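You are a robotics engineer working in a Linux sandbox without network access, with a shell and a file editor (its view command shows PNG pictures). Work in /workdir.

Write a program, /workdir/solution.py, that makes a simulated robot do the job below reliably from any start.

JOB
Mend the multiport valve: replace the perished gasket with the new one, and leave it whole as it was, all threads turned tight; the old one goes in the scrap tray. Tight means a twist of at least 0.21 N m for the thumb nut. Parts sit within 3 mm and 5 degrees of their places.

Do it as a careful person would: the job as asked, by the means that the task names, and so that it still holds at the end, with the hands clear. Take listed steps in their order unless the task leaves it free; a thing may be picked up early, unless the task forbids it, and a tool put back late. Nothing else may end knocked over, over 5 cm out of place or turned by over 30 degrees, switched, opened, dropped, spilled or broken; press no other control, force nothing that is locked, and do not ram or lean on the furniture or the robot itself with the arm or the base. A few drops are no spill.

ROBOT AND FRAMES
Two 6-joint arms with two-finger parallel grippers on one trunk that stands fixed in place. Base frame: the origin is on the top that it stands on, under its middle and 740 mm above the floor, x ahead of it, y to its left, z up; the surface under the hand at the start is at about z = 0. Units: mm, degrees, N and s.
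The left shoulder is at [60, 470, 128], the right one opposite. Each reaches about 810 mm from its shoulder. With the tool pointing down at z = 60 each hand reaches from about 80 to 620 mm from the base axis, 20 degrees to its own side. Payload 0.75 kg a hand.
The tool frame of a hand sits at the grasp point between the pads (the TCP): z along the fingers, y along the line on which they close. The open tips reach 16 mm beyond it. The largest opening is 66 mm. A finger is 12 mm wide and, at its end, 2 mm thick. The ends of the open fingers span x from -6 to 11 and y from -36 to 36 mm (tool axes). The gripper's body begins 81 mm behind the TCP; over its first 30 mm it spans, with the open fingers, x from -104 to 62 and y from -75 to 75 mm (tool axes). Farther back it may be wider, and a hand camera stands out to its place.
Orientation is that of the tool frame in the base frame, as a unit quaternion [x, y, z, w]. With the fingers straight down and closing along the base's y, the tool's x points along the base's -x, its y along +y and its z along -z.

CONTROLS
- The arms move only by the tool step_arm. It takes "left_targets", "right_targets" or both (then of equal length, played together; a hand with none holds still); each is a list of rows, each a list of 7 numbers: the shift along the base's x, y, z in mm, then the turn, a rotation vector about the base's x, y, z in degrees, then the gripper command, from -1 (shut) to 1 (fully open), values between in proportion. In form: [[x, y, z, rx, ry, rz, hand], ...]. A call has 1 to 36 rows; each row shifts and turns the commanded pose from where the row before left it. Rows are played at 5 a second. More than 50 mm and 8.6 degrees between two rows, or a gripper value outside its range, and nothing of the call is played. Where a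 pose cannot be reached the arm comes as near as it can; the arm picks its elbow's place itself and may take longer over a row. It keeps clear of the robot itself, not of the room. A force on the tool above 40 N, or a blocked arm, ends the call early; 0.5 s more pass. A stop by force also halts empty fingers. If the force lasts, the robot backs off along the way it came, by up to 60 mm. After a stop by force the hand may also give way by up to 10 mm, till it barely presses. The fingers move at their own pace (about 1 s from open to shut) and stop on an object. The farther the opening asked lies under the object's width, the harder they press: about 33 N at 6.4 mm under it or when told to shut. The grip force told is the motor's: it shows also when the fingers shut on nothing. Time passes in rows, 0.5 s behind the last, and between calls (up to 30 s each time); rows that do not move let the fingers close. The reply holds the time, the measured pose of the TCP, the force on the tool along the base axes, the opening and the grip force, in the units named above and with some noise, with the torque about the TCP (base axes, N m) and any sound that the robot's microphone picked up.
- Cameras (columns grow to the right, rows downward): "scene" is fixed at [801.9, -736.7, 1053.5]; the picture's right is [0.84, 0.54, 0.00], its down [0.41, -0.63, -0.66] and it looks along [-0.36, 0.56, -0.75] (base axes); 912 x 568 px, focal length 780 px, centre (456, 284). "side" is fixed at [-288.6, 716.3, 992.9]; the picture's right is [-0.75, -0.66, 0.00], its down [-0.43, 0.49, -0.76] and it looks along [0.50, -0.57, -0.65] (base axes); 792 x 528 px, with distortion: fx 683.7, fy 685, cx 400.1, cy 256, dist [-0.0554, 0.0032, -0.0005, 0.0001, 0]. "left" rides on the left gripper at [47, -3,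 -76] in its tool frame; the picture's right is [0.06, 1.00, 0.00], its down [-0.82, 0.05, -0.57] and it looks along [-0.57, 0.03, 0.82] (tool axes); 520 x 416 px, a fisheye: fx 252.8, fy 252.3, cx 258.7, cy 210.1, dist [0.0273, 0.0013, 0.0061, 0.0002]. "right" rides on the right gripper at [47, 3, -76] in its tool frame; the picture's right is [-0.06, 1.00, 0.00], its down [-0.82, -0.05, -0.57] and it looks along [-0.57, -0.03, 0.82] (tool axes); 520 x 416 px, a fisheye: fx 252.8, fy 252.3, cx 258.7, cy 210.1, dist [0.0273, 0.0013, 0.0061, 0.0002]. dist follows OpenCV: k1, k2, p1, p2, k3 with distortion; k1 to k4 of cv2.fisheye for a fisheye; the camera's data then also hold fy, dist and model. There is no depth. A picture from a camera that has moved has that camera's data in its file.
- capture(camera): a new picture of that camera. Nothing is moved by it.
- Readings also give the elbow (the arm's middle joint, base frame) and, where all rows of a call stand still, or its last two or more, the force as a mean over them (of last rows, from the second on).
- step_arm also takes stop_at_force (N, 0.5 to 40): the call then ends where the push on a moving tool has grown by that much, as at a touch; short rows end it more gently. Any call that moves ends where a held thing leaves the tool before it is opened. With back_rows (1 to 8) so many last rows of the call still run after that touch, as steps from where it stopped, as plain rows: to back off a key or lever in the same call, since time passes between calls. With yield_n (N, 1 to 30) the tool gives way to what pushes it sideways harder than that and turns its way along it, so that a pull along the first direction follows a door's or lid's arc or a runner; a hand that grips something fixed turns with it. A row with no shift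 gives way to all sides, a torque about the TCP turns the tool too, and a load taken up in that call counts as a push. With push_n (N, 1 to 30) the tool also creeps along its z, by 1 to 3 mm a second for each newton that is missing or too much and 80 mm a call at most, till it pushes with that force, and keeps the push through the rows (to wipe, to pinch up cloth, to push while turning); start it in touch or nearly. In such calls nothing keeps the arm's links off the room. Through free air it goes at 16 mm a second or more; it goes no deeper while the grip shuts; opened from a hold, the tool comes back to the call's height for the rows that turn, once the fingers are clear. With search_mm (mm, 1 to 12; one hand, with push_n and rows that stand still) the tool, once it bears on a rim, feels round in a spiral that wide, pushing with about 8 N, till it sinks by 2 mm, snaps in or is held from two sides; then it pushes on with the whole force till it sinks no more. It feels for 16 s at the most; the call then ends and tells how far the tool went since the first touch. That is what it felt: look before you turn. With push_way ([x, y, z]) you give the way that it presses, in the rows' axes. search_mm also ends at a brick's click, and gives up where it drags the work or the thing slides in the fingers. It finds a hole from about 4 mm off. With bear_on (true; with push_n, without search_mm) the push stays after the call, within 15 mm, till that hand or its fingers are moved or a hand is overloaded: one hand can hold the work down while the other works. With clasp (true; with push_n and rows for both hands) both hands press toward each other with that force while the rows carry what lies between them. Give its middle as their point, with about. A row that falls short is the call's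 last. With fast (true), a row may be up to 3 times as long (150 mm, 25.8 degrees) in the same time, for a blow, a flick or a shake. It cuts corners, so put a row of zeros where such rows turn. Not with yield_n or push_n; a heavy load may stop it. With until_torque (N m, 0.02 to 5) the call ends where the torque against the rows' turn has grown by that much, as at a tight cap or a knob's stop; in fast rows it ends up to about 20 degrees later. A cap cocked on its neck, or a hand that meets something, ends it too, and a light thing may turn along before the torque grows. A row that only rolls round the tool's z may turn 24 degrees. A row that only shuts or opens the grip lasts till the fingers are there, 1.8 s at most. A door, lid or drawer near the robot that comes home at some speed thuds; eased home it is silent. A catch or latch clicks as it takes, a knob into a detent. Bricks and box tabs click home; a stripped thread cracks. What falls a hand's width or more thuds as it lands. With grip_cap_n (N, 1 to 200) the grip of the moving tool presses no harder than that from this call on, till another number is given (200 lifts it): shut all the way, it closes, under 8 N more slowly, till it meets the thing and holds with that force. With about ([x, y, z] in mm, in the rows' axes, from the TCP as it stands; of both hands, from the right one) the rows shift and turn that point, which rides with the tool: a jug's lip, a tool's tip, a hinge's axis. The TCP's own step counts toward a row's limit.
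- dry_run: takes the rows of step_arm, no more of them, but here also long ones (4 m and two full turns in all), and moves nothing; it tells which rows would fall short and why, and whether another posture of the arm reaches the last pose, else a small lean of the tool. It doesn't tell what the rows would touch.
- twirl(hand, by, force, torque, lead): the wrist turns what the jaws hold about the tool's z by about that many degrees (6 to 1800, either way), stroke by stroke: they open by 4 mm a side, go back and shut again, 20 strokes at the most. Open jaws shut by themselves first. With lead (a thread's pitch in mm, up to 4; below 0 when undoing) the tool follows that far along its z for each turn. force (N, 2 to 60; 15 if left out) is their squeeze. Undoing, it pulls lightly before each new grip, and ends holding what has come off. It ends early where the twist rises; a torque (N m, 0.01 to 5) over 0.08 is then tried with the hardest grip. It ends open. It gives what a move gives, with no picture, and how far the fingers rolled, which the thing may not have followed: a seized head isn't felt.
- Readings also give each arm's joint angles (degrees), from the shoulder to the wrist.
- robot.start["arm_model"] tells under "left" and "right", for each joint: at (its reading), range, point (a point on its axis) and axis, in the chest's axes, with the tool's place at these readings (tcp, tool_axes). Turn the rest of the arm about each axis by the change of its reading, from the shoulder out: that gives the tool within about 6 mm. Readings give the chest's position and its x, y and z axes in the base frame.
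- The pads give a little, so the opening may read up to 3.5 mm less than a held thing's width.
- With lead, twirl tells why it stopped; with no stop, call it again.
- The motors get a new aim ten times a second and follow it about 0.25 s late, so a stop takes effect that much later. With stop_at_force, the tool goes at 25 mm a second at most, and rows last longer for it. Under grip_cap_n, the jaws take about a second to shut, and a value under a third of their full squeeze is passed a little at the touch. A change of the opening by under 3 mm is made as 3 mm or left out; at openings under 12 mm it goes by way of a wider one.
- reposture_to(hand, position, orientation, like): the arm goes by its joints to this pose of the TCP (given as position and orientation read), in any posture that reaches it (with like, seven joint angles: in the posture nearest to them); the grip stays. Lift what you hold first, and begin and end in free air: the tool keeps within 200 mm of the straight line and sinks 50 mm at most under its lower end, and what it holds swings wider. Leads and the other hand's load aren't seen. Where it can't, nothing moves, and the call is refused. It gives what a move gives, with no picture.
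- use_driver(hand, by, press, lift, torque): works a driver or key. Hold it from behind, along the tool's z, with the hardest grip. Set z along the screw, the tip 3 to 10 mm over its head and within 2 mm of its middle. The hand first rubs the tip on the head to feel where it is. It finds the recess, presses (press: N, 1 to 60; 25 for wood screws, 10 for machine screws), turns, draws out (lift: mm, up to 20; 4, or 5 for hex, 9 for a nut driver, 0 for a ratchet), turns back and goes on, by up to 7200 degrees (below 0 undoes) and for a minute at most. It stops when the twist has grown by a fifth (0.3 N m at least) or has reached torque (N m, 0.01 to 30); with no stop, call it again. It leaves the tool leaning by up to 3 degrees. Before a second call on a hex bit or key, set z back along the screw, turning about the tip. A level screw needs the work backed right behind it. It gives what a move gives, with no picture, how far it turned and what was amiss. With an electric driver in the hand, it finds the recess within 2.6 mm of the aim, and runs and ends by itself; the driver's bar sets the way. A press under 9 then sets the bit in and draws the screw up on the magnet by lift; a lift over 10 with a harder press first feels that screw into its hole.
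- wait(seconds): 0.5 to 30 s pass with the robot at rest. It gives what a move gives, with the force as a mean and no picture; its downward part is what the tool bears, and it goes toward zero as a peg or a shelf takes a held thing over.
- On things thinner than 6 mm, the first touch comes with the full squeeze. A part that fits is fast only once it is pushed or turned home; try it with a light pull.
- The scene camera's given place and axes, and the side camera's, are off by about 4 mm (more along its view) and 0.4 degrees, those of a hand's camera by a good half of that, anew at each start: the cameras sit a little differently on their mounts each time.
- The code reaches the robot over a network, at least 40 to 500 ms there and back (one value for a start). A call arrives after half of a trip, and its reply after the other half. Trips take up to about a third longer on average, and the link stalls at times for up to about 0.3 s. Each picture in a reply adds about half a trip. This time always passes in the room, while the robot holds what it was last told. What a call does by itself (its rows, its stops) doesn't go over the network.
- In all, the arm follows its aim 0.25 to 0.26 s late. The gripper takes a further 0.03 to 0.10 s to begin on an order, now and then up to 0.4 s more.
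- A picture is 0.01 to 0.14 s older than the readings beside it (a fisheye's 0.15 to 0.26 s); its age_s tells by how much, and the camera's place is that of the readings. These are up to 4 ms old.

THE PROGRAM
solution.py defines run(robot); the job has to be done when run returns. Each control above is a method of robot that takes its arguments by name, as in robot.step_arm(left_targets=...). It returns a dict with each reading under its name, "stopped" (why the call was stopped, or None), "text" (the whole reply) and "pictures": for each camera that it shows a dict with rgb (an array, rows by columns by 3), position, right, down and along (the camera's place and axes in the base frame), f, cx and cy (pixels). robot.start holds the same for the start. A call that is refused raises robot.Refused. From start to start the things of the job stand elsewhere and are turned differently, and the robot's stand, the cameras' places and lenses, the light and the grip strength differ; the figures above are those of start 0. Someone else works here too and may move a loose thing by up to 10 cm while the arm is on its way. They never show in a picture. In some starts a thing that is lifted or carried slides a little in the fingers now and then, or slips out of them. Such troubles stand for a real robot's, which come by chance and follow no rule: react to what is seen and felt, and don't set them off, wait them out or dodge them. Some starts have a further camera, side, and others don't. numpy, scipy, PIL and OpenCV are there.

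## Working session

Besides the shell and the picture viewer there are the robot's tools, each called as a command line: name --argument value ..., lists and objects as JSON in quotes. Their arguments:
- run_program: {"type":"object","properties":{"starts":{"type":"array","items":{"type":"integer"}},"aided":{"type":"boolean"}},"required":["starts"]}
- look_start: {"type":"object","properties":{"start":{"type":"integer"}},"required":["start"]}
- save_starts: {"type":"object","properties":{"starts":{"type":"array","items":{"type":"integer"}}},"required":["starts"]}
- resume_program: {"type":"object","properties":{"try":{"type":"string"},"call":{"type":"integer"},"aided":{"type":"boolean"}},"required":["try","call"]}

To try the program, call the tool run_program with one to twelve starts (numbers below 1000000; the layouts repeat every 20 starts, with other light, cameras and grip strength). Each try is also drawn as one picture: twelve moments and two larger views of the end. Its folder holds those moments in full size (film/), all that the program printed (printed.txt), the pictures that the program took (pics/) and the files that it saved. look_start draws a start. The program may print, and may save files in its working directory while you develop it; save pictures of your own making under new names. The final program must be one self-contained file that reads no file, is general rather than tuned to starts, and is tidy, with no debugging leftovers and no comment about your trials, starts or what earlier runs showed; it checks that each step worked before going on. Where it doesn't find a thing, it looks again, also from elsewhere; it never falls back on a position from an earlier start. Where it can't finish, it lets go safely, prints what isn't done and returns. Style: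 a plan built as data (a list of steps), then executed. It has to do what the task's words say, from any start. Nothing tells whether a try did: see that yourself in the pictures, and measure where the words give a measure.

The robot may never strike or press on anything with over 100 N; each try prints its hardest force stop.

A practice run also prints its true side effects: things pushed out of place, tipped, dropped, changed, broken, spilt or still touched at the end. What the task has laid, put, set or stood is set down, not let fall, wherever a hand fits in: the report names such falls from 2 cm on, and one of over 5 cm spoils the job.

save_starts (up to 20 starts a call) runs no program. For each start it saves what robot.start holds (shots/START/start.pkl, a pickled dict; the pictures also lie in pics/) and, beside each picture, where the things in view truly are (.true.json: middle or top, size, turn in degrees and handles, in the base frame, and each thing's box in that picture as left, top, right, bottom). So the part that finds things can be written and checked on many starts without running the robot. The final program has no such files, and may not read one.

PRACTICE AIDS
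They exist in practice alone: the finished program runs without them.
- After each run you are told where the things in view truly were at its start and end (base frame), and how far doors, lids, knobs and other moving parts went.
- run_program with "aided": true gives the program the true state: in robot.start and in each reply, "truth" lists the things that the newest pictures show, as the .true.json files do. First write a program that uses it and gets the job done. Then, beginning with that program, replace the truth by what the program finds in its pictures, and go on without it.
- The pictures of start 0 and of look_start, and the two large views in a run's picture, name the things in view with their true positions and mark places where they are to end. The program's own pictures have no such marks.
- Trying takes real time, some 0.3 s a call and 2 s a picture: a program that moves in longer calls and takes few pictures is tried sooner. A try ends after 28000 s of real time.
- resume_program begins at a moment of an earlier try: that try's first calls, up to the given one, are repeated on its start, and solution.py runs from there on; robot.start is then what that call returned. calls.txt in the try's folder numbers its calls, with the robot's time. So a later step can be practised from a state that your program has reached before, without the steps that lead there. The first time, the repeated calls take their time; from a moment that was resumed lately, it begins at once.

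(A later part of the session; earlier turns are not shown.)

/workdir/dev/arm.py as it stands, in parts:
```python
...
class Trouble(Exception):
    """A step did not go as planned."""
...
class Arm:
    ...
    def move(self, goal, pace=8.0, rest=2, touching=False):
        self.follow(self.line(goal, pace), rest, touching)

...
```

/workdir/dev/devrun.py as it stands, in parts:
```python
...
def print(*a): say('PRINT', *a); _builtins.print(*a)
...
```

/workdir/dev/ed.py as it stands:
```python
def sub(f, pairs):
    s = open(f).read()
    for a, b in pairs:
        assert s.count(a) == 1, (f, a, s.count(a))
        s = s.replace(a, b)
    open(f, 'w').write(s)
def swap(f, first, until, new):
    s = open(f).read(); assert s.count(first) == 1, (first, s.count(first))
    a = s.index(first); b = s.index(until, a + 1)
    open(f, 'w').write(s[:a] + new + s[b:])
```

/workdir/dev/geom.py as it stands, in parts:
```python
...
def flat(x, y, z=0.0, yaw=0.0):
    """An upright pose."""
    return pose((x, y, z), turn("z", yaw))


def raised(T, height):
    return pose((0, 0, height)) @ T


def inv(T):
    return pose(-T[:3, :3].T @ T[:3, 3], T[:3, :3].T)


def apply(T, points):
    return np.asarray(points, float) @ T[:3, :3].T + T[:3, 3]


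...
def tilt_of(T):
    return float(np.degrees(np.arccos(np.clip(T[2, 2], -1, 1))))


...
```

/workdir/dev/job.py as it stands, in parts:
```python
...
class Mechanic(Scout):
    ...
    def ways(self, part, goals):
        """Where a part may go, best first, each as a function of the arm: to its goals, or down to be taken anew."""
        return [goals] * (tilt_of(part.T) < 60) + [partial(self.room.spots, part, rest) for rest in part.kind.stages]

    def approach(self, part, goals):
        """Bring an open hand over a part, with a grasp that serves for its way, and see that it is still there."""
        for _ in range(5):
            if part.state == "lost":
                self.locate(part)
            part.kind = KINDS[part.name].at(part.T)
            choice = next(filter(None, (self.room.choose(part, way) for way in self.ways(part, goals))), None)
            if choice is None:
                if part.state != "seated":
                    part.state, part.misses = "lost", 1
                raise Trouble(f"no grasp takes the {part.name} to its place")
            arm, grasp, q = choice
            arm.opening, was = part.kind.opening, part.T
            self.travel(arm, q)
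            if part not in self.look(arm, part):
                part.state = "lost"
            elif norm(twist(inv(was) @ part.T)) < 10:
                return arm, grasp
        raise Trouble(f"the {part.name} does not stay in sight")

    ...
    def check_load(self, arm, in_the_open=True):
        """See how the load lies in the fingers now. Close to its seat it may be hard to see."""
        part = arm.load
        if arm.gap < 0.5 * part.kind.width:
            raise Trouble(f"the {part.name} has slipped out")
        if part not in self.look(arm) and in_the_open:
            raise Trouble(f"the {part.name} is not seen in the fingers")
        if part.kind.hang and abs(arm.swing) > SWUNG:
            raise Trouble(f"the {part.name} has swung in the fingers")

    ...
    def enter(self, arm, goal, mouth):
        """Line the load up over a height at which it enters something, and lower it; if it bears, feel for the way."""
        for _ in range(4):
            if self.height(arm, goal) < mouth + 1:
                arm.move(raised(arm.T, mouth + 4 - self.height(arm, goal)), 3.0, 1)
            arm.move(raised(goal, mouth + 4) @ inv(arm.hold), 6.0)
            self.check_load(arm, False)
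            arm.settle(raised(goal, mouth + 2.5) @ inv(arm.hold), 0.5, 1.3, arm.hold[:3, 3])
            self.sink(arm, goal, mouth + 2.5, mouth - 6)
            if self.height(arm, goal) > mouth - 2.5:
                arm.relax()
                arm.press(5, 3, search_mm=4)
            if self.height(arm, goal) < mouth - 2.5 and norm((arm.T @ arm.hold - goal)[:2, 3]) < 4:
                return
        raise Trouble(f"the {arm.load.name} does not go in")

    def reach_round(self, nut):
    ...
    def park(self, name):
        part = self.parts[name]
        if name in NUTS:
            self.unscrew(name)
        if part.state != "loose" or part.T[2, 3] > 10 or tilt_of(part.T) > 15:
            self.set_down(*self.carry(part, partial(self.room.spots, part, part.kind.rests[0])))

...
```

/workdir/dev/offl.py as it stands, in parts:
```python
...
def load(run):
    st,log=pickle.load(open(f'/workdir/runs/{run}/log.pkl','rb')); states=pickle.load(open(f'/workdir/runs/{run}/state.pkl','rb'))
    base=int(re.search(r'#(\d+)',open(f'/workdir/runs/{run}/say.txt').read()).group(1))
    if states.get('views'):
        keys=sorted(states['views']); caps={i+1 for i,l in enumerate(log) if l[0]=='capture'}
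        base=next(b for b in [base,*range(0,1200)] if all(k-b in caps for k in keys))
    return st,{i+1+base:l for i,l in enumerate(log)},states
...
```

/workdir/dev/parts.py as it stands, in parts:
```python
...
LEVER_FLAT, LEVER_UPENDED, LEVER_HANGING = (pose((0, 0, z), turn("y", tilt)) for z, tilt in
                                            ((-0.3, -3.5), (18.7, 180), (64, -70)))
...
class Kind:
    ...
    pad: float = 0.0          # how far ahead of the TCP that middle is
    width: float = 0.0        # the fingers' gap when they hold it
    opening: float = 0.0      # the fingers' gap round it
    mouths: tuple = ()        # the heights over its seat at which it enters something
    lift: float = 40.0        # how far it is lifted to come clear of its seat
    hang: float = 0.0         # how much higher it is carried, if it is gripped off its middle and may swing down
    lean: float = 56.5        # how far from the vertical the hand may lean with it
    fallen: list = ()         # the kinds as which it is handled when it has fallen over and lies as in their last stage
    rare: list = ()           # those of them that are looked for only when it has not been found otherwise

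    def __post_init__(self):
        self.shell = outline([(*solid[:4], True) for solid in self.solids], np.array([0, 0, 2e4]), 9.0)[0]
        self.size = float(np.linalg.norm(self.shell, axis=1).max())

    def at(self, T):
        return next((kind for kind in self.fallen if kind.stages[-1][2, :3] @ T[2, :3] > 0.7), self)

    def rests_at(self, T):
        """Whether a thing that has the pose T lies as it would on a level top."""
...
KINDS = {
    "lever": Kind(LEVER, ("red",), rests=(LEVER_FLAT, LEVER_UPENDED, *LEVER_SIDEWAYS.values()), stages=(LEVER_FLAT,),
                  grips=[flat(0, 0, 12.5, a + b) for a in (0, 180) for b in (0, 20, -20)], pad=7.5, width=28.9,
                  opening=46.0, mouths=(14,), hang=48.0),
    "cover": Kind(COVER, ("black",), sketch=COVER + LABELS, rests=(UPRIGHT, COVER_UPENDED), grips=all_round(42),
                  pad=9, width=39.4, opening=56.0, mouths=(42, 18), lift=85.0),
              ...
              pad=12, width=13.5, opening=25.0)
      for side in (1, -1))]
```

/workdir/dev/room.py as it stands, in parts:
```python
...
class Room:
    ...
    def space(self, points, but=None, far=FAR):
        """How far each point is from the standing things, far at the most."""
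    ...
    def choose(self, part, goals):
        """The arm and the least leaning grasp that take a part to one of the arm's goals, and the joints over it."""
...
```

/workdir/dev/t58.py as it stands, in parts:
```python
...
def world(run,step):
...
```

run_program --starts '[107,108,109,110,111,112,113,114,115,116,117,118]' --aided true

```text
start 107: the program ran to its end; ended at 1956 s after 701 calls; force stops 0; side effects: none; picture: runs/052_start107/film.png
truly, at the start (base frame, mm): new gasket middle [352.0, 239.0, 16.0], turned -65.0 degrees; valve cover middle [308.0, 0.0, 100.0], turned -90.0 degrees; thumb nut middle [374.0, 0.0, 104.0], turned -90.0 degrees; thumb nut middle [255.0, 76.0, 104.0], turned -90.0 degrees; thumb nut middle [254.0, -76.0, 104.0], turned -90.0 degrees; selector lever middle [264.0, 0.0, 139.0], turned -90.0 degrees; valve scrap top [303.0, -261.0, 4.0], turned -80.0 degrees; scrap tray middle [303.0, -261.0, 16.0], turned -80.0 degrees; packing card middle [352.0, 239.0, 6.0], turned -75.0 degrees; leaflet middle [603.0, 103.0, 133.0], turned -83.0 degrees
truly, at the end (base frame, mm): new gasket middle [290.0, -1.0, 73.0], turned -90.0 degrees; valve rotor middle [290.0, 0.0, 110.0], turned -90.0 degrees; valve cover middle [308.0, -1.0, 100.0], turned -90.0 degrees; thumb nut middle [374.0, 0.0, 104.0], turned -149.0 degrees; thumb nut middle [255.0, 76.0, 104.0], turned -122.0 degrees; thumb nut middle [254.0, -76.0, 104.0], turned -134.0 degrees; selector lever middle [265.0, -1.0, 139.0], turned -89.0 degrees; perished gasket middle [301.0, -263.0, 8.0], turned -78.0 degrees; valve scrap top [304.0, -260.0, 4.0], turned -80.0 degrees; scrap tray middle [304.0, -260.0, 16.0], turned -80.0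 degrees; packing card middle [352.0, 239.0, 6.0], turned -74.0 degrees
scrap old gasket: injected
fit_in cover: injected
reached the end #701 t=1955 real 1195

start 108: the program ran to its end; ended at 1939 s after 731 calls; force stops 0; side effects: none; picture: runs/052_start108/film.png
truly, at the start (base frame, mm): new gasket middle [182.0, 247.0, 16.0], turned -64.0 degrees; valve cover middle [158.0, 50.0, 100.0], turned -90.0 degrees; thumb nut middle [224.0, 50.0, 104.0], turned -90.0 degrees; thumb nut middle [105.0, 126.0, 104.0], turned -90.0 degrees; thumb nut middle [105.0, -26.0, 104.0], turned -90.0 degrees; selector lever middle [114.0, 50.0, 139.0], turned -90.0 degrees; valve scrap top [209.0, -268.0, 4.0], turned -115.0 degrees; leaflet middle [444.0, 165.0, 133.0], turned -93.0 degrees; packing card middle [182.0, 247.0, 6.0], turned -74.0 degrees; scrap tray middle [209.0, -268.0, 16.0], turned -115.0 degrees
truly, at the end (base frame, mm): new gasket middle [139.0, 51.0, 73.0], turned -89.0 degrees; valve rotor middle [140.0, 51.0, 110.0], turned -91.0 degrees; valve cover middle [158.0, 51.0, 100.0], turned -90.0 degrees; thumb nut middle [224.0, 50.0, 104.0], turned 175.0 degrees; thumb nut middle [330.0, 119.0, 22.0], turned -65.0 degrees; thumb nut middle [274.0, -194.0, 14.0], turned -105.0 degrees; selector lever middle [296.0, 490.0, 9.0], turned -46.0 degrees; perished gasket middle [208.0, -269.0, 8.0], turned 174.0 degrees; valve scrap top [210.0, -267.0, 4.0], turned -115.0 degrees; scrap tray middle [210.0, -267.0, 16.0], turned -115.0 degrees; packing card middle [181.0, 247.0, 6.0], turned -74.0 degrees; leaflet middle [446.0, 164.0, 133.0], turned -94.0 degrees
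park rotor: injected
scrap old gasket: injected
fit_in nut 2: injected
fit_in nut 2: the nut 2 does not stay in sight
fit_in nut 2: the nut 2 does not stay in sight
fit_in nut 2: the nut 2 does not stay in sight
fit_in nut 2: the nut 2 does not stay in sight
fit_in nut 2: the nut 2 does not stay in sight
fit_in nut 2: the nut 2 does not stay in sight
Not done from step 16

start 109: the program ran to its end; ended at 241 s after 91 calls; force stops 0; side effects: none; picture: runs/052_start109/film.png
truly, at the start (base frame, mm): new gasket middle [209.0, 221.0, 16.0], turned -93.0 degrees; valve cover middle [158.0, 50.0, 100.0], turned -90.0 degrees; thumb nut middle [224.0, 50.0, 104.0], turned -90.0 degrees; thumb nut middle [105.0, 126.0, 104.0], turned -90.0 degrees; thumb nut middle [105.0, -26.0, 104.0], turned -90.0 degrees; selector lever middle [114.0, 50.0, 139.0], turned -90.0 degrees; valve scrap top [167.0, -203.0, 4.0], turned -62.0 degrees; packing card middle [209.0, 221.0, 6.0], turned -103.0 degrees; leaflet middle [474.0, 114.0, 133.0], turned -75.0 degrees; scrap tray middle [167.0, -203.0, 16.0], turned -62.0 degrees
truly, at the end (base frame, mm): new gasket middle [207.0, 221.0, 16.0], turned -93.0 degrees; valve rotor middle [140.0, 51.0, 110.0], turned -90.0 degrees; valve cover middle [158.0, 50.0, 100.0], turned -90.0 degrees; thumb nut middle [224.0, 50.0, 104.0], turned -90.0 degrees; thumb nut middle [105.0, 126.0, 104.0], turned -90.0 degrees; thumb nut middle [105.0, -26.0, 104.0], turned -90.0 degrees; selector lever middle [283.0, 195.0, 10.0], turned 10.0 degrees; valve scrap top [167.0, -203.0, 4.0], turned -62.0 degrees; packing card middle [208.0, 221.0, 6.0], turned -103.0 degrees; scrap tray middle [167.0,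 -203.0, 16.0], turned -62.0 degrees; leaflet middle [474.0, 114.0, 133.0], turned -75.0 degrees
park lever: injected
park lever: no grasp takes the lever to its place
park lever: no grasp takes the lever to its place
park lever: no grasp takes the lever to its place
park lever: no grasp takes the lever to its place
park lever: no grasp takes the lever to its place
park lever: no grasp takes the lever to its place
Not done from step 1

start 110: the program ran to its end; ended at 1860 s after 707 calls; force stops 0; side effects: none; picture: runs/052_start110/film.png
truly, at the start (base frame, mm): new gasket middle [248.0, 274.0, 16.0], turned -75.0 degrees; valve cover middle [308.0, 0.0, 100.0], turned -90.0 degrees; thumb nut middle [374.0, 0.0, 104.0], turned -90.0 degrees; thumb nut middle [255.0, 76.0, 104.0], turned -90.0 degrees; thumb nut middle [254.0, -76.0, 104.0], turned -90.0 degrees; selector lever middle [264.0, 0.0, 139.0], turned -90.0 degrees; valve scrap top [287.0, -323.0, 4.0], turned -84.0 degrees; packing card middle [248.0, 274.0, 6.0], turned -85.0 degrees; scrap tray middle [287.0, -323.0, 16.0], turned -84.0 degrees; leaflet middle [596.0, -3.0, 133.0], turned -94.0 degrees
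truly, at the end (base frame, mm): new gasket middle [290.0, -1.0, 73.0], turned -89.0 degrees; valve rotor middle [290.0, 0.0, 110.0], turned -90.0 degrees; valve cover middle [309.0, -1.0, 100.0], turned -90.0 degrees; thumb nut middle [374.0, 0.0, 104.0], turned -120.0 degrees; thumb nut middle [255.0, 76.0, 104.0], turned -127.0 degrees; thumb nut middle [254.0, -76.0, 104.0], turned -164.0 degrees; selector lever middle [265.0, 0.0, 139.0], turned -90.0 degrees; perished gasket middle [286.0, -325.0, 8.0], turned -90.0 degrees; valve scrap top [288.0, -322.0, 4.0], turned -84.0 degrees; scrap tray middle [288.0, -322.0, 16.0], turned -84.0 degrees; packing card middle [250.0, 275.0, 6.0], turned -85.0 degrees
park lever: injected
park cover: injected
fit_in rotor: injected
reached the end #707 t=1860 real 1189

start 111: the program ran to its end; ended at 1847 s after 644 calls; force stops 0; side effects: none; picture: runs/052_start111/film.png
truly, at the start (base frame, mm): new gasket middle [277.0, 148.0, 16.0], turned -50.0 degrees; valve cover middle [308.0, -50.0, 100.0], turned -90.0 degrees; thumb nut middle [374.0, -50.0, 104.0], turned -90.0 degrees; thumb nut middle [255.0, 26.0, 104.0], turned -90.0 degrees; thumb nut middle [254.0, -126.0, 104.0], turned -90.0 degrees; selector lever middle [264.0, -50.0, 139.0], turned -90.0 degrees; valve scrap top [407.0, -218.0, 4.0], turned -58.0 degrees; packing card middle [277.0, 148.0, 6.0], turned -60.0 degrees; scrap tray middle [407.0, -218.0, 16.0], turned -58.0 degrees; leaflet middle [642.0, 0.0, 133.0], turned -93.0 degrees
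truly, at the end (base frame, mm): new gasket middle [289.0, -50.0, 73.0], turned -18.0 degrees; valve rotor middle [290.0, -50.0, 110.0], turned -90.0 degrees; valve cover middle [308.0, -50.0, 100.0], turned -90.0 degrees; thumb nut middle [374.0, -50.0, 104.0], turned -124.0 degrees; thumb nut middle [255.0, 26.0, 104.0], turned -143.0 degrees; thumb nut middle [254.0, -126.0, 104.0], turned -138.0 degrees; selector lever middle [264.0, -51.0, 139.0], turned -90.0 degrees; perished gasket middle [405.0, -219.0, 8.0], turned -81.0 degrees; valve scrap top [407.0, -218.0, 4.0], turned -58.0 degrees; scrap tray middle [407.0, -218.0, 16.0], turned -58.0 degrees; packing card middle [277.0, 148.0, 6.0], turned -60.0 degrees
scrap old gasket: injected
reached the end #644 t=1847 real 1115

start 112: the program ran to its end; ended at 2982 s after 995 calls; force stops 0; side effects: none; picture: runs/052_start112/film.png
truly, at the start (base frame, mm): new gasket middle [218.0, 253.0, 16.0], turned -75.0 degrees; valve cover middle [208.0, 0.0, 100.0], turned -90.0 degrees; thumb nut middle [274.0, 0.0, 104.0], turned -90.0 degrees; thumb nut middle [155.0, 76.0, 104.0], turned -90.0 degrees; thumb nut middle [154.0, -76.0, 104.0], turned -90.0 degrees; selector lever middle [164.0, 0.0, 139.0], turned -90.0 degrees; valve scrap top [198.0, -307.0, 4.0], turned -113.0 degrees; packing card middle [218.0, 253.0, 6.0], turned -85.0 degrees; leaflet middle [538.0, 10.0, 133.0], turned -77.0 degrees; scrap tray middle [198.0, -307.0, 16.0], turned -113.0 degrees
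truly, at the end (base frame, mm): new gasket middle [190.0, 1.0, 73.0], turned -90.0 degrees; valve rotor middle [190.0, 0.0, 110.0], turned -90.0 degrees; valve cover middle [208.0, 1.0, 100.0], turned -90.0 degrees; thumb nut middle [274.0, 0.0, 104.0], turned -179.0 degrees; thumb nut middle [155.0, 76.0, 104.0], turned 117.0 degrees; thumb nut middle [154.0, -76.0, 104.0], turned -76.0 degrees; selector lever middle [164.0, 0.0, 139.0], turned -90.0 degrees; perished gasket middle [203.0, -310.0, 8.0], turned -111.0 degrees; valve scrap top [203.0, -310.0, 4.0], turned -113.0 degrees; scrap tray middle [203.0, -310.0, 16.0], turned -113.0 degrees; packing card middle [218.0, 252.0, 6.0], turned -85.0 degrees
park nut 2: injected
park nut 2: the nut 2 does not stay in sight
park nut 2: the nut 2 does not stay in sight
park nut 2: the nut 2 does not stay in sight
park nut 2: the nut 2 does not stay in sight
park rotor: injected
scrap old gasket: injected
fit_in rotor: injected
reached the end #995 t=2982 real 1834

start 113: the program ran to its end; ended at 1953 s after 724 calls; force stops 0; side effects: none; picture: runs/052_start113/film.png
truly, at the start (base frame, mm): new gasket middle [260.0, 120.0, 16.0], turned -61.0 degrees; valve cover middle [258.0, -50.0, 100.0], turned -90.0 degrees; thumb nut middle [324.0, -50.0, 104.0], turned -90.0 degrees; thumb nut middle [205.0, 26.0, 104.0], turned -90.0 degrees; thumb nut middle [204.0, -126.0, 104.0], turned -90.0 degrees; selector lever middle [214.0, -50.0, 139.0], turned -90.0 degrees; valve scrap top [276.0, -277.0, 4.0], turned -128.0 degrees; packing card middle [260.0, 120.0, 6.0], turned -71.0 degrees; scrap tray middle [276.0, -277.0, 16.0], turned -128.0 degrees; leaflet middle [568.0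, 47.0, 133.0], turned -91.0 degrees
truly, at the end (base frame, mm): new gasket middle [240.0, -51.0, 73.0], turned -89.0 degrees; valve rotor middle [240.0, -50.0, 110.0], turned -90.0 degrees; valve cover middle [258.0, -50.0, 100.0], turned -90.0 degrees; thumb nut middle [324.0, -50.0, 104.0], turned -125.0 degrees; thumb nut middle [205.0, 26.0, 104.0], turned -147.0 degrees; thumb nut middle [204.0, -126.0, 104.0], turned -135.0 degrees; selector lever middle [214.0, -51.0, 139.0], turned -89.0 degrees; perished gasket middle [276.0, -277.0, 8.0], turned -120.0 degrees; valve scrap top [276.0, -274.0, 4.0], turned -128.0 degrees; scrap tray middle [276.0, -274.0, 16.0], turned -128.0 degrees; packing card middle [256.0, 135.0, 6.0], turned -75.0 degrees
park rotor: injected
scrap old gasket: injected
fit_in new gasket: injected
fit_in cover: the fingers missed the cover
fit_in lever: injected
reached the end #724 t=1952 real 1233

start 114: the program ran to its end; ended at 1753 s after 652 calls; force stops 0; side effects: none; picture: runs/052_start114/film.png
truly, at the start (base frame, mm): new gasket middle [203.0, 236.0, 16.0], turned -105.0 degrees; valve cover middle [258.0, -50.0, 100.0], turned -90.0 degrees; thumb nut middle [324.0, -50.0, 104.0], turned -90.0 degrees; thumb nut middle [205.0, 26.0, 104.0], turned -90.0 degrees; thumb nut middle [204.0, -126.0, 104.0], turned -90.0 degrees; selector lever middle [214.0, -50.0, 139.0], turned -90.0 degrees; valve scrap top [251.0, -262.0, 4.0], turned -77.0 degrees; scrap tray middle [251.0, -262.0, 16.0], turned -77.0 degrees; leaflet middle [536.0, 39.0, 133.0], turned -98.0 degrees; packing card middle [203.0, 236.0, 6.0], turned -115.0 degrees
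truly, at the end (base frame, mm): new gasket middle [240.0, -51.0, 73.0], turned -92.0 degrees; valve cover middle [257.0, -50.0, 100.0], turned -90.0 degrees; thumb nut middle [324.0, -50.0, 104.0], turned -159.0 degrees; thumb nut middle [205.0, 26.0, 104.0], turned -145.0 degrees; thumb nut middle [204.0, -126.0, 104.0], turned -173.0 degrees; selector lever middle [215.0, -50.0, 139.0], turned -91.0 degrees; perished gasket middle [250.0, -261.0, 8.0], turned -121.0 degrees; valve scrap top [251.0, -262.0, 4.0], turned -77.0 degrees; scrap tray middle [251.0, -262.0, 16.0], turned -77.0 degrees; packing card middle [204.0, 236.0, 6.0], turned -115.0 degrees
park cover: injected
reached the end #652 t=1753 real 1062

start 115: the program ran to its end; ended at 2067 s after 702 calls; force stops 0; side effects: none; picture: runs/052_start115/film.png
truly, at the start (base frame, mm): new gasket middle [228.0, 228.0, 16.0], turned -78.0 degrees; valve cover middle [208.0, -50.0, 100.0], turned -90.0 degrees; thumb nut middle [274.0, -50.0, 104.0], turned -90.0 degrees; thumb nut middle [155.0, 26.0, 104.0], turned -90.0 degrees; thumb nut middle [154.0, -126.0, 104.0], turned -90.0 degrees; selector lever middle [164.0, -50.0, 139.0], turned -90.0 degrees; valve scrap top [259.0, -288.0, 4.0], turned -101.0 degrees; scrap tray middle [259.0, -288.0, 16.0], turned -101.0 degrees; leaflet middle [542.0, 12.0, 133.0], turned -78.0 degrees; packing card middle [228.0, 228.0, 6.0], turned -88.0 degrees
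truly, at the end (base frame, mm): new gasket middle [190.0, -51.0, 73.0], turned 18.0 degrees; valve rotor middle [190.0, -51.0, 110.0], turned -90.0 degrees; valve cover middle [208.0, -51.0, 100.0], turned -90.0 degrees; thumb nut middle [274.0, -50.0, 104.0], turned -150.0 degrees; thumb nut middle [155.0, 26.0, 104.0], turned 145.0 degrees; thumb nut middle [154.0, -126.0, 104.0], turned 136.0 degrees; selector lever middle [164.0, -51.0, 139.0], turned -89.0 degrees; perished gasket middle [259.0, -290.0, 8.0], turned -120.0 degrees; valve scrap top [259.0, -288.0, 4.0], turned -101.0 degrees; scrap tray middle [259.0, -288.0, 16.0], turned -101.0 degrees; packing card middle [219.0, 261.0, 6.0], turned -85.0 degrees
park cover: injected
fit_in new gasket: injected
fit_in nut 2: injected
reached the end #702 t=2067 real 1216

start 116: the program ran to its end; ended at 1967 s after 731 calls; force stops 0; side effects: none; picture: runs/052_start116/film.png
truly, at the start (base frame, mm): new gasket middle [389.0, 191.0, 16.0], turned -75.0 degrees; valve cover middle [258.0, -50.0, 100.0], turned -90.0 degrees; thumb nut middle [324.0, -50.0, 104.0], turned -90.0 degrees; thumb nut middle [205.0, 26.0, 104.0], turned -90.0 degrees; thumb nut middle [205.0, -126.0, 104.0], turned -90.0 degrees; selector lever middle [214.0, -50.0, 139.0], turned -90.0 degrees; valve scrap top [243.0, -305.0, 4.0], turned -102.0 degrees; packing card middle [389.0, 191.0, 6.0], turned -85.0 degrees; scrap tray middle [243.0, -305.0, 16.0], turned -102.0 degrees; leaflet middle [596.0, -26.0, 133.0], turned -94.0 degrees
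truly, at the end (base frame, mm): new gasket middle [241.0, -51.0, 73.0], turned -90.0 degrees; valve rotor middle [240.0, -51.0, 110.0], turned -89.0 degrees; valve cover middle [259.0, -51.0, 100.0], turned -90.0 degrees; thumb nut middle [324.0, -50.0, 104.0], turned -125.0 degrees; thumb nut middle [204.0, 26.0, 104.0], turned 95.0 degrees; thumb nut middle [204.0, -126.0, 104.0], turned -138.0 degrees; selector lever middle [214.0, -51.0, 139.0], turned -90.0 degrees; perished gasket middle [244.0, -304.0, 8.0], turned -120.0 degrees; valve scrap top [243.0, -305.0, 4.0], turned -102.0 degrees; scrap tray middle [243.0, -305.0, 16.0], turned -102.0 degrees; packing card middle [387.0, 192.0, 6.0], turned -85.0 degrees
park nut 2: injected
park cover: injected
park rotor: stopped in row 10 (right hand): the held thing left the tool; the commanded pose is now the measured one
park rotor: injected
fit_in new gasket: injected
fit_in new gasket: the new gasket has swung in the fingers
fit_in rotor: injected
reached the end #731 t=1967 real 1269

start 117: the program ran to its end; ended at 275 s after 89 calls; force stops 0; side effects: none; picture: runs/052_start117/film.png
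truly, at the start (base frame, mm): new gasket middle [300.0, 174.0, 16.0], turned -72.0 degrees; valve cover middle [208.0, 0.0, 100.0], turned -90.0 degrees; thumb nut middle [274.0, 0.0, 104.0], turned -90.0 degrees; thumb nut middle [155.0, 76.0, 104.0], turned -90.0 degrees; thumb nut middle [154.0, -76.0, 104.0], turned -90.0 degrees; selector lever middle [164.0, 0.0, 139.0], turned -90.0 degrees; valve scrap top [237.0, -224.0, 4.0], turned -100.0 degrees; packing card middle [300.0, 174.0, 6.0], turned -82.0 degrees; leaflet middle [542.0, 66.0, 133.0], turned -92.0 degrees; scrap tray middle [237.0, -224.0, 16.0], turned -100.0 degrees
truly, at the end (base frame, mm): new gasket middle [300.0, 174.0, 16.0], turned -72.0 degrees; valve rotor middle [190.0, 0.0, 110.0], turned -90.0 degrees; valve cover middle [208.0, 0.0, 100.0], turned -90.0 degrees; thumb nut middle [274.0, 0.0, 104.0], turned -90.0 degrees; thumb nut middle [155.0, 76.0, 104.0], turned -90.0 degrees; thumb nut middle [154.0, -76.0, 104.0], turned -90.0 degrees; selector lever middle [55.0, 89.0, 12.0], turned -41.0 degrees; valve scrap top [237.0, -224.0, 4.0], turned -100.0 degrees; scrap tray middle [237.0, -224.0, 16.0], turned -100.0 degrees; packing card middle [300.0, 174.0, 6.0], turned -82.0 degrees
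park lever: injected
park lever: no grasp takes the lever to its place
park lever: no grasp takes the lever to its place
park lever: no grasp takes the lever to its place
park lever: no grasp takes the lever to its place
park lever: no grasp takes the lever to its place
park lever: no grasp takes the lever to its place
Not done from step 1

start 118: the program ran to its end; ended at 2782 s after 1062 calls; force stops 0; side effects: none; picture: runs/052_start118/film.png
truly, at the start (base frame, mm): new gasket middle [249.0, 257.0, 16.0], turned -44.0 degrees; valve cover middle [308.0, 0.0, 100.0], turned -90.0 degrees; thumb nut middle [374.0, 0.0, 104.0], turned -90.0 degrees; thumb nut middle [255.0, 76.0, 104.0], turned -90.0 degrees; thumb nut middle [254.0, -76.0, 104.0], turned -90.0 degrees; selector lever middle [264.0, 0.0, 139.0], turned -90.0 degrees; valve scrap top [303.0, -222.0, 4.0], turned -70.0 degrees; scrap tray middle [303.0, -222.0, 16.0], turned -70.0 degrees; packing card middle [249.0, 257.0, 6.0], turned -54.0 degrees; leaflet middle [629.0, 18.0, 133.0], turned -92.0 degrees
truly, at the end (base frame, mm): new gasket middle [290.0, 0.0, 73.0], turned -162.0 degrees; valve cover middle [307.0, -1.0, 100.0], turned -91.0 degrees; thumb nut middle [374.0, 0.0, 104.0], turned 115.0 degrees; thumb nut middle [255.0, 76.0, 104.0], turned -155.0 degrees; thumb nut middle [254.0, -76.0, 104.0], turned 26.0 degrees; selector lever middle [264.0, 0.0, 139.0], turned -91.0 degrees; perished gasket middle [301.0, -223.0, 8.0], turned -75.0 degrees; valve scrap top [303.0, -222.0, 4.0], turned -70.0 degrees; packing card middle [250.0, 257.0, 6.0], turned -54.0 degrees; scrap tray middle [303.0, -222.0, 16.0], turned -70.0 degrees
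park lever: injected
park rotor: injected
fit_in new gasket: injected
fit_in rotor: injected
fit_in nut 1: the nut 1 does not go in
fit_in nut 1: the nut 1 does not go in
fit_in nut 1: the nut 1 does not go in
fit_in nut 1: the nut 1 does not go in
fit_in nut 3: injected
reached the end #1062 t=2782 real 1590
```

```bash
cd /workdir/runs; sed -n '/INJECT nut/,$p' 052_start108/say.txt | grep -v "step_arm" | cut -c1-210 | head -24; echo; sed -n '/INJECT nut/,$p' 052_start112/say.txt | grep -v "step_arm"| cut -c1-210 | head -16; echo;  sed -n '/INJECT lever/,$p' 052_start109/say.txt | grep -v "step_arm"| cut -c1-210 | head -9
```

```text
#521 t=1368 INJECT nut 2 7 9 [109.8 128.2 121.9] gap 0.00
PRINT fit_in nut 2: injected
#526 t=1376 look left arm [ 0.2  0.  -0.1 -0.   0.   0. ] cover:144/0.85 rotor:24/1.00 nut 1:51/0.90 nut 3:29/0.68 body:199/0.92
#528 t=1382 look left arm [-0.2  0.2 -0.1 -0.  -0.  -0. ] cover:117/0.89 rotor:40/0.99 nut 1:41/1.00 nut 3:30/0.71 body:136/0.89
#528 t=1382 spot nut 2 none
#530 t=1390 look left arm [0. 0. 0. 0. 0. 0.] body:25/0.95
#530 t=1390 spot nut 2 [360.4 121.3  14.1] y1 t90 28 0.61 0.57 true [330, 119, 22] y25 t112 err [ 7.4  2.  -7.9]
wide nut 2 0.40 61/0.50
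#532 t=1404 look left arm [-0.2 -0.3  0.2  0.  -0.   0. ] cover:43/0.87 nut 2:50/0.40 body:128/0.66
       nut 2 moved [-1.9  1.   1.2  1.8  0.4  0. ] at [359.2 120.3  20. ] y-1 t90.2 true [330, 119, 22] y25 t112 err [ 6.2  1.7 -2.2]
#534 t=1410 look left arm [ 0.1 -0.   0.  -0.   0.   0. ] cover:37/0.82 nut 1:56/1.00 body:83/0.86
#536 t=1415 look left arm [-0.2 -0.1 -0.2  0.  -0.  -0. ] cover:57/0.73 nut 1:38/0.83 body:70/0.51
#536 t=1415 spot nut 2 [358.4 117.2   8.9] y174 t82 38 0.77 0.62 true [330, 119, 22] y25 t112 err [ 5.8  0.6 -9.8]
wide nut 2 0.31 33/0.32
#538 t=1422 look left arm [0. 0. 0. 0. 0. 0.] nut 2:32/0.31
       nut 2 moved [ 0.9  1.3 -0.3  1.5  0.  -0.2] at [358.4 115.8  11.9] y172 t81.6 true [330, 119, 22] y25 t112 err [ 5.8 -0.1 -6.7]
#540 t=1427 look left arm [ 0.1  0.1 -0.  -0.   0.   0. ] cover:113/0.89 rotor:2/1.00 nut 1:54/0.99 body:116/0.78
#542 t=1431 look left arm [-0.3  0.1 -0.   0.  -0.  -0. ] cover:78/0.84 nut 1:33/0.85 body:62/0.40
#542 t=1431 spot nut 2 [358.4 117.1   9.2] y173 t81 39 0.79 0.62 true [330, 119, 22] y25 t112 err [ 5.8  0.7 -9.4]
wide nut 2 0.35 31/0.29
#544 t=1438 look left arm [0. 0. 0. 0. 0. 0.] nut 2:34/0.35
       nut 2 moved [ 0.3  1.4 -0.7  0.9  0.1 -0.1] at [358.8 115.6  11.8] y172 t81.5 true [330, 119, 22] y25 t112 err [ 6.3 -0.3 -6.8]
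#546 t=1443 look left arm [ 0.1 -0.1 -0.1  0.   0.   0. ] cover:113/0.90 rotor:2/1.00 nut 1:53/0.99 body:130/0.85
#548 t=1448 look left arm [-0.2  0.   0.1  0.  -0.  -0. ] cover:80/0.86 nut 1:37/0.81 body:80/0.57

#152 t=523 INJECT nut 2 6 17 [279.8  82.1 107. ] gap 0.00
PRINT park nut 2: injected
#157 t=533 look left arm [ 0.2 -0.  -0.2 -0.   0.  -0. ] lever:42/0.97 cover:142/0.88 rotor:16/1.00 nut 1:28/0.88 body:171/0.77
#159 t=539 look left arm [-0.2  0.1  0.3 -0.1 -0.  -0. ] cover:57/0.87 new gasket:178/0.81 body:109/0.80
#159 t=539 spot nut 2 none
#161 t=547 look left arm [ 0.1 -0.3 -0.   0.   0.   0. ] new gasket:340/0.86 body:91/0.69
#161 t=547 spot nut 2 none
#163 t=557 look left arm [ 0.2  0.1  0.4 -0.   0.1  0. ] cover:108/0.84 rotor:8/1.00 new gasket:350/0.87 body:99/0.78
#163 t=557 spot nut 2 [227.7 197.5  10. ] y-3 t81 39 0.63 0.77 true [247, 201, 23] y-16 t107 err [ 3.4 -4.8 -9.5]
wide nut 2 0.31 58/0.49
#165 t=569 look left arm [0. 0. 0. 0. 0. 0.] new gasket:195/0.78 nut 2:34/0.31 body:21/0.92
       nut 2 moved [-1.8  3.2  0.8  5.6 -0.1 -1.1] at [228.4 200.7  13.9] y-9 t81.3 true [247, 201, 23] y-16 t107 err [ 3.9 -3.9 -5.6]
#167 t=575 look left arm [ 0.2 -0.1 -0.   0.   0.   0. ] cover:78/0.91 new gasket:220/0.91 body:87/0.68
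#169 t=580 look left arm [-0.  -0.   0.3 -0.   0.  -0. ] cover:53/0.63 new gasket:242/0.83 body:89/0.76
#169 t=580 spot nut 2 none
#171 t=587 look left arm [ 0.2 -0.3 -0.1  0.   0.  -0. ] new gasket:345/0.88 body:89/0.67

#45 t=97 INJECT lever 7 18 [315.9 308.4 190.4] gap 0.00
PRINT park lever: injected
#50 t=105 look left arm [0.2 0.  0.1 0.1 0.  0. ] cover:82/0.73 new gasket:210/0.90 nut 1:12/1.00 nut 2:6/0.91 body:107/0.77
#52 t=112 look left arm [ 0.2  0.1 -0.1  0.   0.   0. ] cover:85/0.88 new gasket:240/0.86 body:110/0.66
#52 t=112 spot lever [279.  222.1  -0.2] y99 t3 51 0.87 0.79 true [283, 195, 10] y100 t9 err [ 0.4  0.9 -1.8]
PRINT park lever: no grasp takes the lever to its place
#57 t=127 look left arm [-0.   0.1 -0.1 -0.  -0.   0. ] cover:142/0.76 rotor:20/0.98 new gasket:201/0.88 nut 1:15/0.82 nut 2:29/0.89 nut 3:11/1.00 body:131/0.80
#59 t=135 look left arm [ 0.2 -0.  -0.   0.  -0.   0. ] cover:74/0.88 new gasket:254/0.87 body:114/0.69
#59 t=135 spot lever [278.2 222.9   1.9] y100 t3 61 0.92 0.8984088 true [283, 195, 10] y100 t9 err [-0.3  1.8  0.3]
```

```bash
cd /workdir/runs; sed -n '/step 14 /,/step 15 /p' 052_start118/say.txt | grep -v "^  #" | cut -c1-190 | head -50
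```

```text
==== step 14 fit_in ('nut 1',) #475 t=1255 real 913 cpu 136
#477 t=1272 look left arm [0. 0. 0. 0. 0. 0.] nut 1:50/0.86 body:35/0.90
       nut 1 moved [ 0.8 -0.7 -3.4 -0.5 -0.8 -0.1] at [389.1 240.6  50.1] y180 t179.6 true [395, 244, 23] y114 t180 err [-5.5 -3.2  4.2]
#484 t=1283 took nut 1 left T [392.9 241.7  21.5] head -0 lean 14 q [31. 26. 95.  6. 70. 25.] gap 27.10
pull 6 [ 1.  -0.5  5.8] -5.50
wide nut 1 0.65 37/0.64
#487 t=1287 look left arm [0. 0. 0. 0. 0. 0.] lever:17/0.96 nut 1:38/0.65 body:27/0.90
       nut 1 moved [ 0.9  0.1  0.3 -0.2 -1.5 -0.4] at [390.6 240.2  90.6] y-179 t177.5 true [397, 243, 64] y115 t180 err [-5.3 -2.5  3.6]
#489 t=1294 look left arm [0. 0. 0. 0. 0. 0.] nut 1:44/0.72
       nut 1 moved [ 0.2  0.1 -0.1 -0.3 -0.7 -0.5] at [436.  409.9  71.6] y-44 t113.8 true [425, 430, 61] y-91 t117 err [-3.9 -5.2  1.3]
#491 t=1298    sink 2.9 [ 0.3 -0.6  2.3] F [-5.2, 0.2, 3.0]
#492 t=1299    sink 0.8 [ 0.6 -0.4  2. ] F [1.2, -0.9, 6.2]
#493 t=1300    sink -1.4 [ 0.4 -0.1  1.9] F [2.8, -1.4, 10.2]
wide nut 1 0.01 33/0.35
#497 t=1305 look left arm [0. 0. 0. 0. 0. 0.] nut 1:33/0.35
       nut 1 moved [  8.2   0.2 -17.1   7.5   0.3   3.2] at [448.5 396.9  34.4] y-52 t115.0 true [441, 419, 14] y-47 t90 err [-4.9 -5.3 10.7]
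#499 t=1311 look left arm [0. 0. 0. 0. 0. 0.] lever:50/0.97
#501 t=1315 look left arm [0. 0. 0. 0. 0. 0.] lever:61/0.91
#501 t=1315 spot nut 1 [451.4 400.3  14.9] y134 t90 62 0.90 0.78 true [441, 419, 14] y-47 t90 err [-5.4 -2.   1. ]
#503 t=1324 look left arm [0. 0. 0. 0. 0. 0.] nut 1:96/0.88
       nut 1 moved [ 0.4 -0.5 -0.1 -0.1 -0.1 -0. ] at [451.9 400.6  14.5] y134 t89.7 true [441, 419, 14] y-47 t90 err [-5.1 -1.8  0.7]
#509 t=1334 took nut 1 left T [418.2 432.6  19.7] head 134 lean 40 q [ -5.   4. 143.  92.  19.  33.] gap 27.10
pull 6 [1.2 0.2 8. ] -5.20
wide nut 1 0.63 86/0.61
#512 t=1338 look left arm [0. 0. 0. 0. 0. 0.] nut 1:89/0.63
       nut 1 moved [ 1.6 -1.  -1.7  0.6  3.2  0.1] at [455.8 399.   56.9] y-35 t93.6 true [444, 419, 58] y-49 t91 err [-3.9 -3.2 -2.6]
#515 t=1348 look left arm [-0.8  0.2  0.3  0.1 -0.2  0.1] cover:4/1.00 nut 1:105/0.79 nut 2:38/0.97 body:182/0.68
       nut 1 moved [-1.7  0.3  2.4 -0.8 -3.  -0.1] at [327.3 173.7  38.4] y-135 t3.7 true [333, 178, 62] y120 t4 err [-4.6 -3.5 -0.6]
#517 t=1352    sink 2.9 [ 0.7 -0.5  3.1] F [-7.7, 3.6, 0.7]
#518 t=1353    sink 0.8 [-0.2  0.1 -0. ] F [1.8, 0.8, 2.3]
#519 t=1354    sink -1.4 [-0.2  0.2  0. ] F [-5.0, 2.6, 3.7]
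#520 t=1355    sink -3.5 [-0.2  0.1 -0.3] F [-7.9, 6.8, 8.2]
#524 t=1360 look left arm [ 0.  -0.2  0.1  0.  -0.  -0. ] cover:19/1.00 nut 1:105/0.79 nut 2:20/0.93 body:158/0.59
       nut 1 moved [ 0.5 -0.2 -0.2  0.  -0.1 -0.1] at [326.9 172.3  -0.3] y-135 t0.2 true [332, 176, 23] y120 t0 err [-5.  -3.6 -0.3]
#526 t=1368 look left arm [-0.5  0.3  0.1 -0.1 -0.  -0. ] cover:6/1.00 nut 1:41/0.88 nut 2:16/0.65 body:87/0.70
       nut 1 moved [-0.3 -0.6  0.7 -0.1 -0.  -0. ] at [326.7 173.    0.4] y-135 t0.2 true [332, 176, 23] y120 t0 err [-5.2 -3.   0.4]
#529 t=1373 took nut 1 left T [329.1 171.   46.4] head -46 lean 8 q [48. 21. 97. -1. 68. -1.] gap 27.10
pull 6 [ 0.4 -0.4  5.9] -5.80
#532 t=1377 look left arm [-0.1  0.1  0.1 -0.  -0.  -0. ] cover:5/1.00 nut 1:37/0.81 nut 2:17/0.63 body:78/0.69
       nut 1 moved [ 0.   1.2  0.1  1.5 -0.1  0. ] at [328.9 171.8  39.6] y-135 t2.0 true [333, 176, 62] y121 t0 err [-4.5 -3.7  0.6]
#534 t=1382 look left arm [-0.3  0.3 -0.1 -0.1 -0.   0. ] lever:58/1.00 cover:189/0.86 rotor:40/0.84 nut 1:34/0.84 nut 3:24/0.92 body:138/0.81
       nut 1 moved [-0.2  0.4  0.2  0.1 -0.   0.2] at [370.6  -2.2 129.1] y-15 t0.2 true [374, 1, 152] y-120 t2 err [-3.5 -3.2  0.1]
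#536 t=1386 look left arm [-0.2  0.2  0.2 -0.  -0.  -0. ] lever:57/0.98 cover:188/0.89 rotor:45/0.77 nut 1:34/0.81 body:127/0.69
       nut 1 moved [-0.1  1.9  1.1  3.5  0.   0.1] at [370.8  -0.5  94.7] y-14 t4.0 true [374, 1, 116] y-120 t1 err [-3.5 -3.2  1.7]
#541 t=1394    sink 6.4 [-1.5 -2.4 10.3] F [4.9, -6.6, 14.2]
#542 t=1395    sink 4.2 [-1.2 -2.3 10.3] F [-0.7, -1.5, 11.8]
#547 t=1416 look left arm [ 0.1  0.1 -0.  -0.   0.   0. ] lever:59/1.00 cover:184/0.89 rotor:44/0.76 nut 1:29/0.86 nut 3:32/0.88 body:151/0.74
       nut 1 moved [-0.   0.6 -1.8  1.5  0.   0. ] at [368.6  -3.4  95.6] y-15 t1.9 true [372, -1, 116] y-121 t4 err [-3.4 -3.2  2.5]
#552 t=1424    sink 6.4 [-0.2 -0.1  8.3] F [0.9, 0.6, 10.6]
#553 t=1426    sink 4.2 [ 0.  -0.   8.3] F [3.5, -3.3, 13.7]
```

```bash
cd /workdir/runs; sed -n '/step 14 /,/step 15 /p' 052_start118/say.txt | sed -n '/#534 /,$p' | grep -v " look " | sed 's/at \[.*\] y[-0-9]* //; s/^ *//; s/stopped in row.*//; s/step_arm//' | cut -c1-150 | head -75
```

```text
nut 1 moved [-0.2  0.4  0.2  0.1 -0.   0.2] t2 err [-3.5 -3.2  0.1]
nut 1 moved [-0.1  1.9  1.1  3.5  0.   0.1] t1 err [-3.5 -3.2  1.7]
#541 t=1394    sink 6.4 [-1.5 -2.4 10.3] F [4.9, -6.6, 14.2]
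#542 t=1395    sink 4.2 [-1.2 -2.3 10.3] F [-0.7, -1.5, 11.8]
#544 t=1413.6  ['the left tool went since the first touch: [-6.2, 2.2, -0.1]'] 
#545 t=1414.8  ["
nut 1 moved [-0.   0.6 -1.8  1.5  0.   0. ] t4 err [-3.4 -3.2  2.5]
#552 t=1424    sink 6.4 [-0.2 -0.1  8.3] F [0.9, 0.6, 10.6]
#553 t=1426    sink 4.2 [ 0.  -0.   8.3] F [3.5, -3.3, 13.7]
#555 t=1444.2  ['the left tool went since the first touch: [-6.1, 2.7, 0.0]'] 
#556 t=1445.3  ["
nut 1 moved [-0.   0.7  0.2  1.2  0.1  0. ] t5 err [-2.7 -3.1  2.7]
#563 t=1455    sink 6.4 [0.6 0.1 8.8] F [8.0, -9.6, 9.4]
#564 t=1456    sink 4.2 [0.7 0.2 8.4] F [2.7, -1.3, 14.2]
#566 t=1474.7  ['the left tool went since the first touch: [0.2, 2.6, -4.9]'] 
#567 t=1475.8  ["
nut 1 moved [-0.2  0.5  0.2  0.7  0.   0.1] t7 err [-2.7 -2.1  2.9]
#574 t=1486    sink 6.4 [-0.  -0.5  9.3] F [8.6, -9.5, 7.4]
#575 t=1487    sink 4.2 [ 0.3 -0.5  9. ] F [2.5, -2.4, 13.9]
#577 t=1505.6  ['the left tool went since the first touch: [-5.5, 1.9, -0.1]'] 
#578 t=1506.6  ["
PRINT fit_in nut 1: the nut 1 does not go in
nut 1 moved [-0.1  0.3  0.1  0.6 -0.   0. ] t9 err [-2.9 -2.3  2.3]
nut 1 moved [ 0.   0.4  0.   0.4  0.  -0.1] t8 err [-3.1 -1.8  2.3]
nut 1 moved [-0.   0.4  0.1  0.4  0.  -0. ] t9 err [-3.3 -2.4  2.7]
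#589 t=1523    sink 6.4 [ 0.1 -0.8  9.4] F [-1.7, 2.3, 8.0]
#590 t=1524    sink 4.2 [ 0.3 -1.   9.4] F [3.6, -1.3, 12.5]
#592 t=1542.9  ['the left tool went since the first touch: [-16.3, -5.6, -11.7]', '
nut 1 moved [-0.1 -0.6 -0.1 -0.9 -0.   0.2] t9 err [-2.9 -2.6  2.9]
#600 t=1557    sink 6.4 [-4.2 -4.2  9.7] F [-0.9, 0.1, 8.3]
#601 t=1559    sink 4.2 [-3.1 -4.9  9.7] F [-2.5, 1.1, 9.5]
#603 t=1562.8  ['the left tool went since the first touch: [-1.4, -1.5, -11.6]', '
nut 1 moved [-0.  -0.1 -0.2 -0.3  0.1  0.1] t8 err [-3.5 -2.1  2.3]
#609 t=1572    sink 6.4 [ 0.  -0.1  9. ] F [7.1, -7.0, 8.2]
#610 t=1573    sink 4.2 [ 1.1 -1.5  8.9] F [0.0, -0.8, 12.3]
#612 t=1585.5  ['the left tool went since the first touch: [8.3, -0.6, -11.8]', '
nut 1 moved [ 0.  -0.1 -0.1 -0.1  0.1  0.1] t7 err [-2.8 -2.2  2.7]
#617 t=1593    sink 6.4 [ 0.7 -0.1  8.9] F [8.1, -10.0, 5.1]
#618 t=1594    sink 4.2 [ 1.7 -1.5  8.7] F [2.9, -2.8, 13.6]
#620 t=1605.8  ['the left tool went since the first touch: [10.6, 2.0, -12.1]', '
PRINT fit_in nut 1: the nut 1 does not go in
nut 1 moved [-0.2 -0.4 -0.1 -0.7  0.2  0.4] t9 err [-2.9 -1.8  2.5]
nut 1 moved [-0.   0.4  0.4  0.7 -0.1  0.1] t7 err [-3.3 -2.2  2.9]
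nut 1 moved [ 0.   0.1 -0.5 -0.4  0.1  0.1] t7 err [-2.8 -1.9  2.7]
#629 t=1619    sink 6.4 [-0.1 -0.9  8.7] F [5.1, -6.0, 9.7]
#630 t=1620    sink 4.2 [ 0.2 -0.9  8.7] F [5.7, -7.3, 11.1]
#632 t=1638.6  ['the left tool went since the first touch: [7.8, -2.0, -11.7]', '
nut 1 moved [-0.   0.1  0.   0.   0.1  0.1] t7 err [-2.8 -2.3  1.8]
#639 t=1649    sink 6.4 [ 0.4 -0.1  8.7] F [6.0, -6.0, 12.9]
#640 t=1650    sink 4.2 [ 0.6 -0.2  8.6] F [5.3, -6.3, 14.8]
#642 t=1668.5  ['the left tool went since the first touch: [-6.9, 2.8, 0.0]'] 
#643 t=1669.6  ["
nut 1 moved [-0.1 -0.3 -0.  -0.2  0.   0.1] t7 err [-2.9 -2.1  2.6]
#650 t=1679    sink 6.4 [0.9 0.2 8.3] F [8.7, -9.2, 6.7]
#651 t=1681    sink 4.2 [ 1.1 -0.3  8.3] F [-1.6, 5.0, 9.5]
#653 t=1698.8  ['the left tool went since the first touch: [-4.2, 2.4, -0.2]'] 
#654 t=1700.1  ["
nut 1 moved [-0.1 -0.1  0.  -0.3  0.1  0.1] t6 err [-3.2 -1.9  1.8]
#657 t=1704    sink 6.4 [ 0.6 -0.2  8.3] F [5.4, -5.0, 13.6]
#658 t=1705    sink 4.2 [ 1.1 -0.3  8.4] F [2.5, 0.3, 10.9]
#660 t=1723.2  ['the left tool went since the first touch: [-4.5, 2.4, -0.1]'] 
#661 t=1724.6  ["
PRINT fit_in nut 1: the nut 1 does not go in
nut 1 moved [ 0.1 -0.2  0.8  0.3 -0.  -0.1] t7 err [-3.9 -2.9  3.1]
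nut 1 moved [-0.   0.3 -0.6  0.  -0.   0.1] t6 err [-3.  -2.4  2.1]
nut 1 moved [0.  0.  0.3 0.  0.1 0. ] t6 err [-3.7 -2.3  2.2]
#672 t=1740    sink 6.4 [0.2 0.5 9. ] F [-3.7, 5.3, 2.6]
#673 t=1742    sink 4.2 [ 0.7 -0.1  8.9] F [4.4, -3.9, 14.2]
#675 t=1760.0  ['the left tool went since the first touch: [-5.9, 0.8, 0.0]'] 
#676 t=1761.3  ["
nut 1 moved [ 0.   0.1  0.6  0.3  0.  -0. ] t6 err [-2.8 -2.5  2.6]
#683 t=1771    sink 6.4 [ 1.  -1.6  9. ] F [6.9, -7.7, 6.3]
#684 t=1772    sink 4.2 [ 2.1 -2.8  9. ] F [-0.4, 1.3, 11.0]
#686 t=1780.1  ['the left tool went since the first touch: [5.0, -0.9, -11.8]', '
nut 1 moved [ 0.   0.1  0.6  0.3 -0.   0. ] t6 err [-3.4 -2.5  2.7]
```

```bash
cd /workdir/dev; grep -h "does not go in" ../runs/04[4-9]_*/printed.txt | sort | uniq -c; python3 - <<'E'
from ed import sub
sub('parts.py', [
("""    rare: list = ()           # those of them that are looked for only when it has not been found otherwise
""", """    rare: list = ()           # those of them that are looked for only when it has not been found otherwise
    makeshifts: list = ()     # the kinds as which it is moved to a free spot when its own grips are hemmed in
"""),
("""      for side in (1, -1))]
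""", """      for side in (1, -1))]
for lever in (KINDS["lever"], KINDS["lever"].fallen[0]):
    lever.makeshifts = [replace(lever, stages=lever.stages[-1:], pad=10.5, width=14.5, opening=26.0,
                                grips=[flat(x, 0, 12.2, heading) for x in (-26, -40) for heading in (0, 180)])]
"""),
])
sub('job.py', [
("""        return [goals] * (tilt_of(part.T) < 60) + [partial(self.room.spots, part, rest) for rest in part.kind.stages]
""", """        ready = part.kind is KINDS[part.name] and tilt_of(part.T) < 60
        return [goals] * ready + [partial(self.room.spots, part, rest) for rest in part.kind.stages]
"""),
("""            part.kind = KINDS[part.name].at(part.T)
            choice = next(filter(None, (self.room.choose(part, way) for way in self.ways(part, goals))), None)
            if choice is None:
""", """            kind = KINDS[part.name].at(part.T)
            for part.kind in (kind, *kind.makeshifts):
                choice = next(filter(None, (self.room.choose(part, way) for way in self.ways(part, goals))), None)
                if choice:
                    break
            else:
"""),
("""        raise Trouble(f"the {arm.load.name} does not go in")
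""", """        part = arm.load
        arm.move(raised(goal, part.kind.lift) @ inv(arm.hold), 4.0)
        self.park(part.name)
        raise Trouble(f"the {part.name} does not go in")
"""),
("""        \"\"\"Line the load up over a height at which it enters something, and lower it; if it bears, feel for the way.\"\"\"
""", """        \"\"\"Line the load up over a height at which it enters something, and lower it; if it bears, feel for the way.

        A load that will not go in is put down, to be taken anew.
        \"\"\"
"""),
])
E
cat > t76.py <<'E'
from t58 import *
def one(a):
    run,step,k,seed=a; m=world(run,step); p=m.parts['lever']; rng=np.random.default_rng(seed); p.state='lost'
    if k is not None:
        for _ in range(500):
            T=flat(rng.uniform(120,420),rng.uniform(-350,350),0,rng.uniform(0,360))@KINDS['lever'].rests[k]
            if 0<m.room.space(apply(T,p.kind.shell),p).min()<20: break
        p.T=T
    p.state='loose'; kind=KINDS['lever'].at(p.T); goals=partial(m.room.spots,p,LEVER_FLAT)
    for j,p.kind in enumerate((kind,*kind.makeshifts)):
        if next(filter(None,(m.room.choose(p,w) for w in m.ways(p,goals))),None): return (k,j)
    return (k,'none')
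if __name__=='__main__':
    from multiprocessing import Pool
    import glob, collections
    runs=[r.split('/')[-1] for r in sorted(glob.glob('/workdir/runs/048_*'))]
    print(one(('052_start109','end',None,0)),one(('052_start117','end',None,0)))
    print(sorted(collections.Counter(Pool(2).map(one,[(run,st,k,s+100*st+1000*k) for s,run in enumerate(runs) for st in (1,21) for k in range(4)],1)).items(),key=str))
E
export OMP_NUM_THREADS=1; time timeout 500 python3 t76.py
```

```text
(None, 1) (None, 'none')
[((0, 'none'), 4), ((0, 0), 18), ((0, 1), 2), ((1, 'none'), 4), ((1, 0), 16), ((1, 1), 4), ((2, 'none'), 7), ((2, 0), 17), ((3, 'none'), 7), ((3, 0), 17)]
real	0m31.212s
user	0m56.147s
sys	0m2.156s
```

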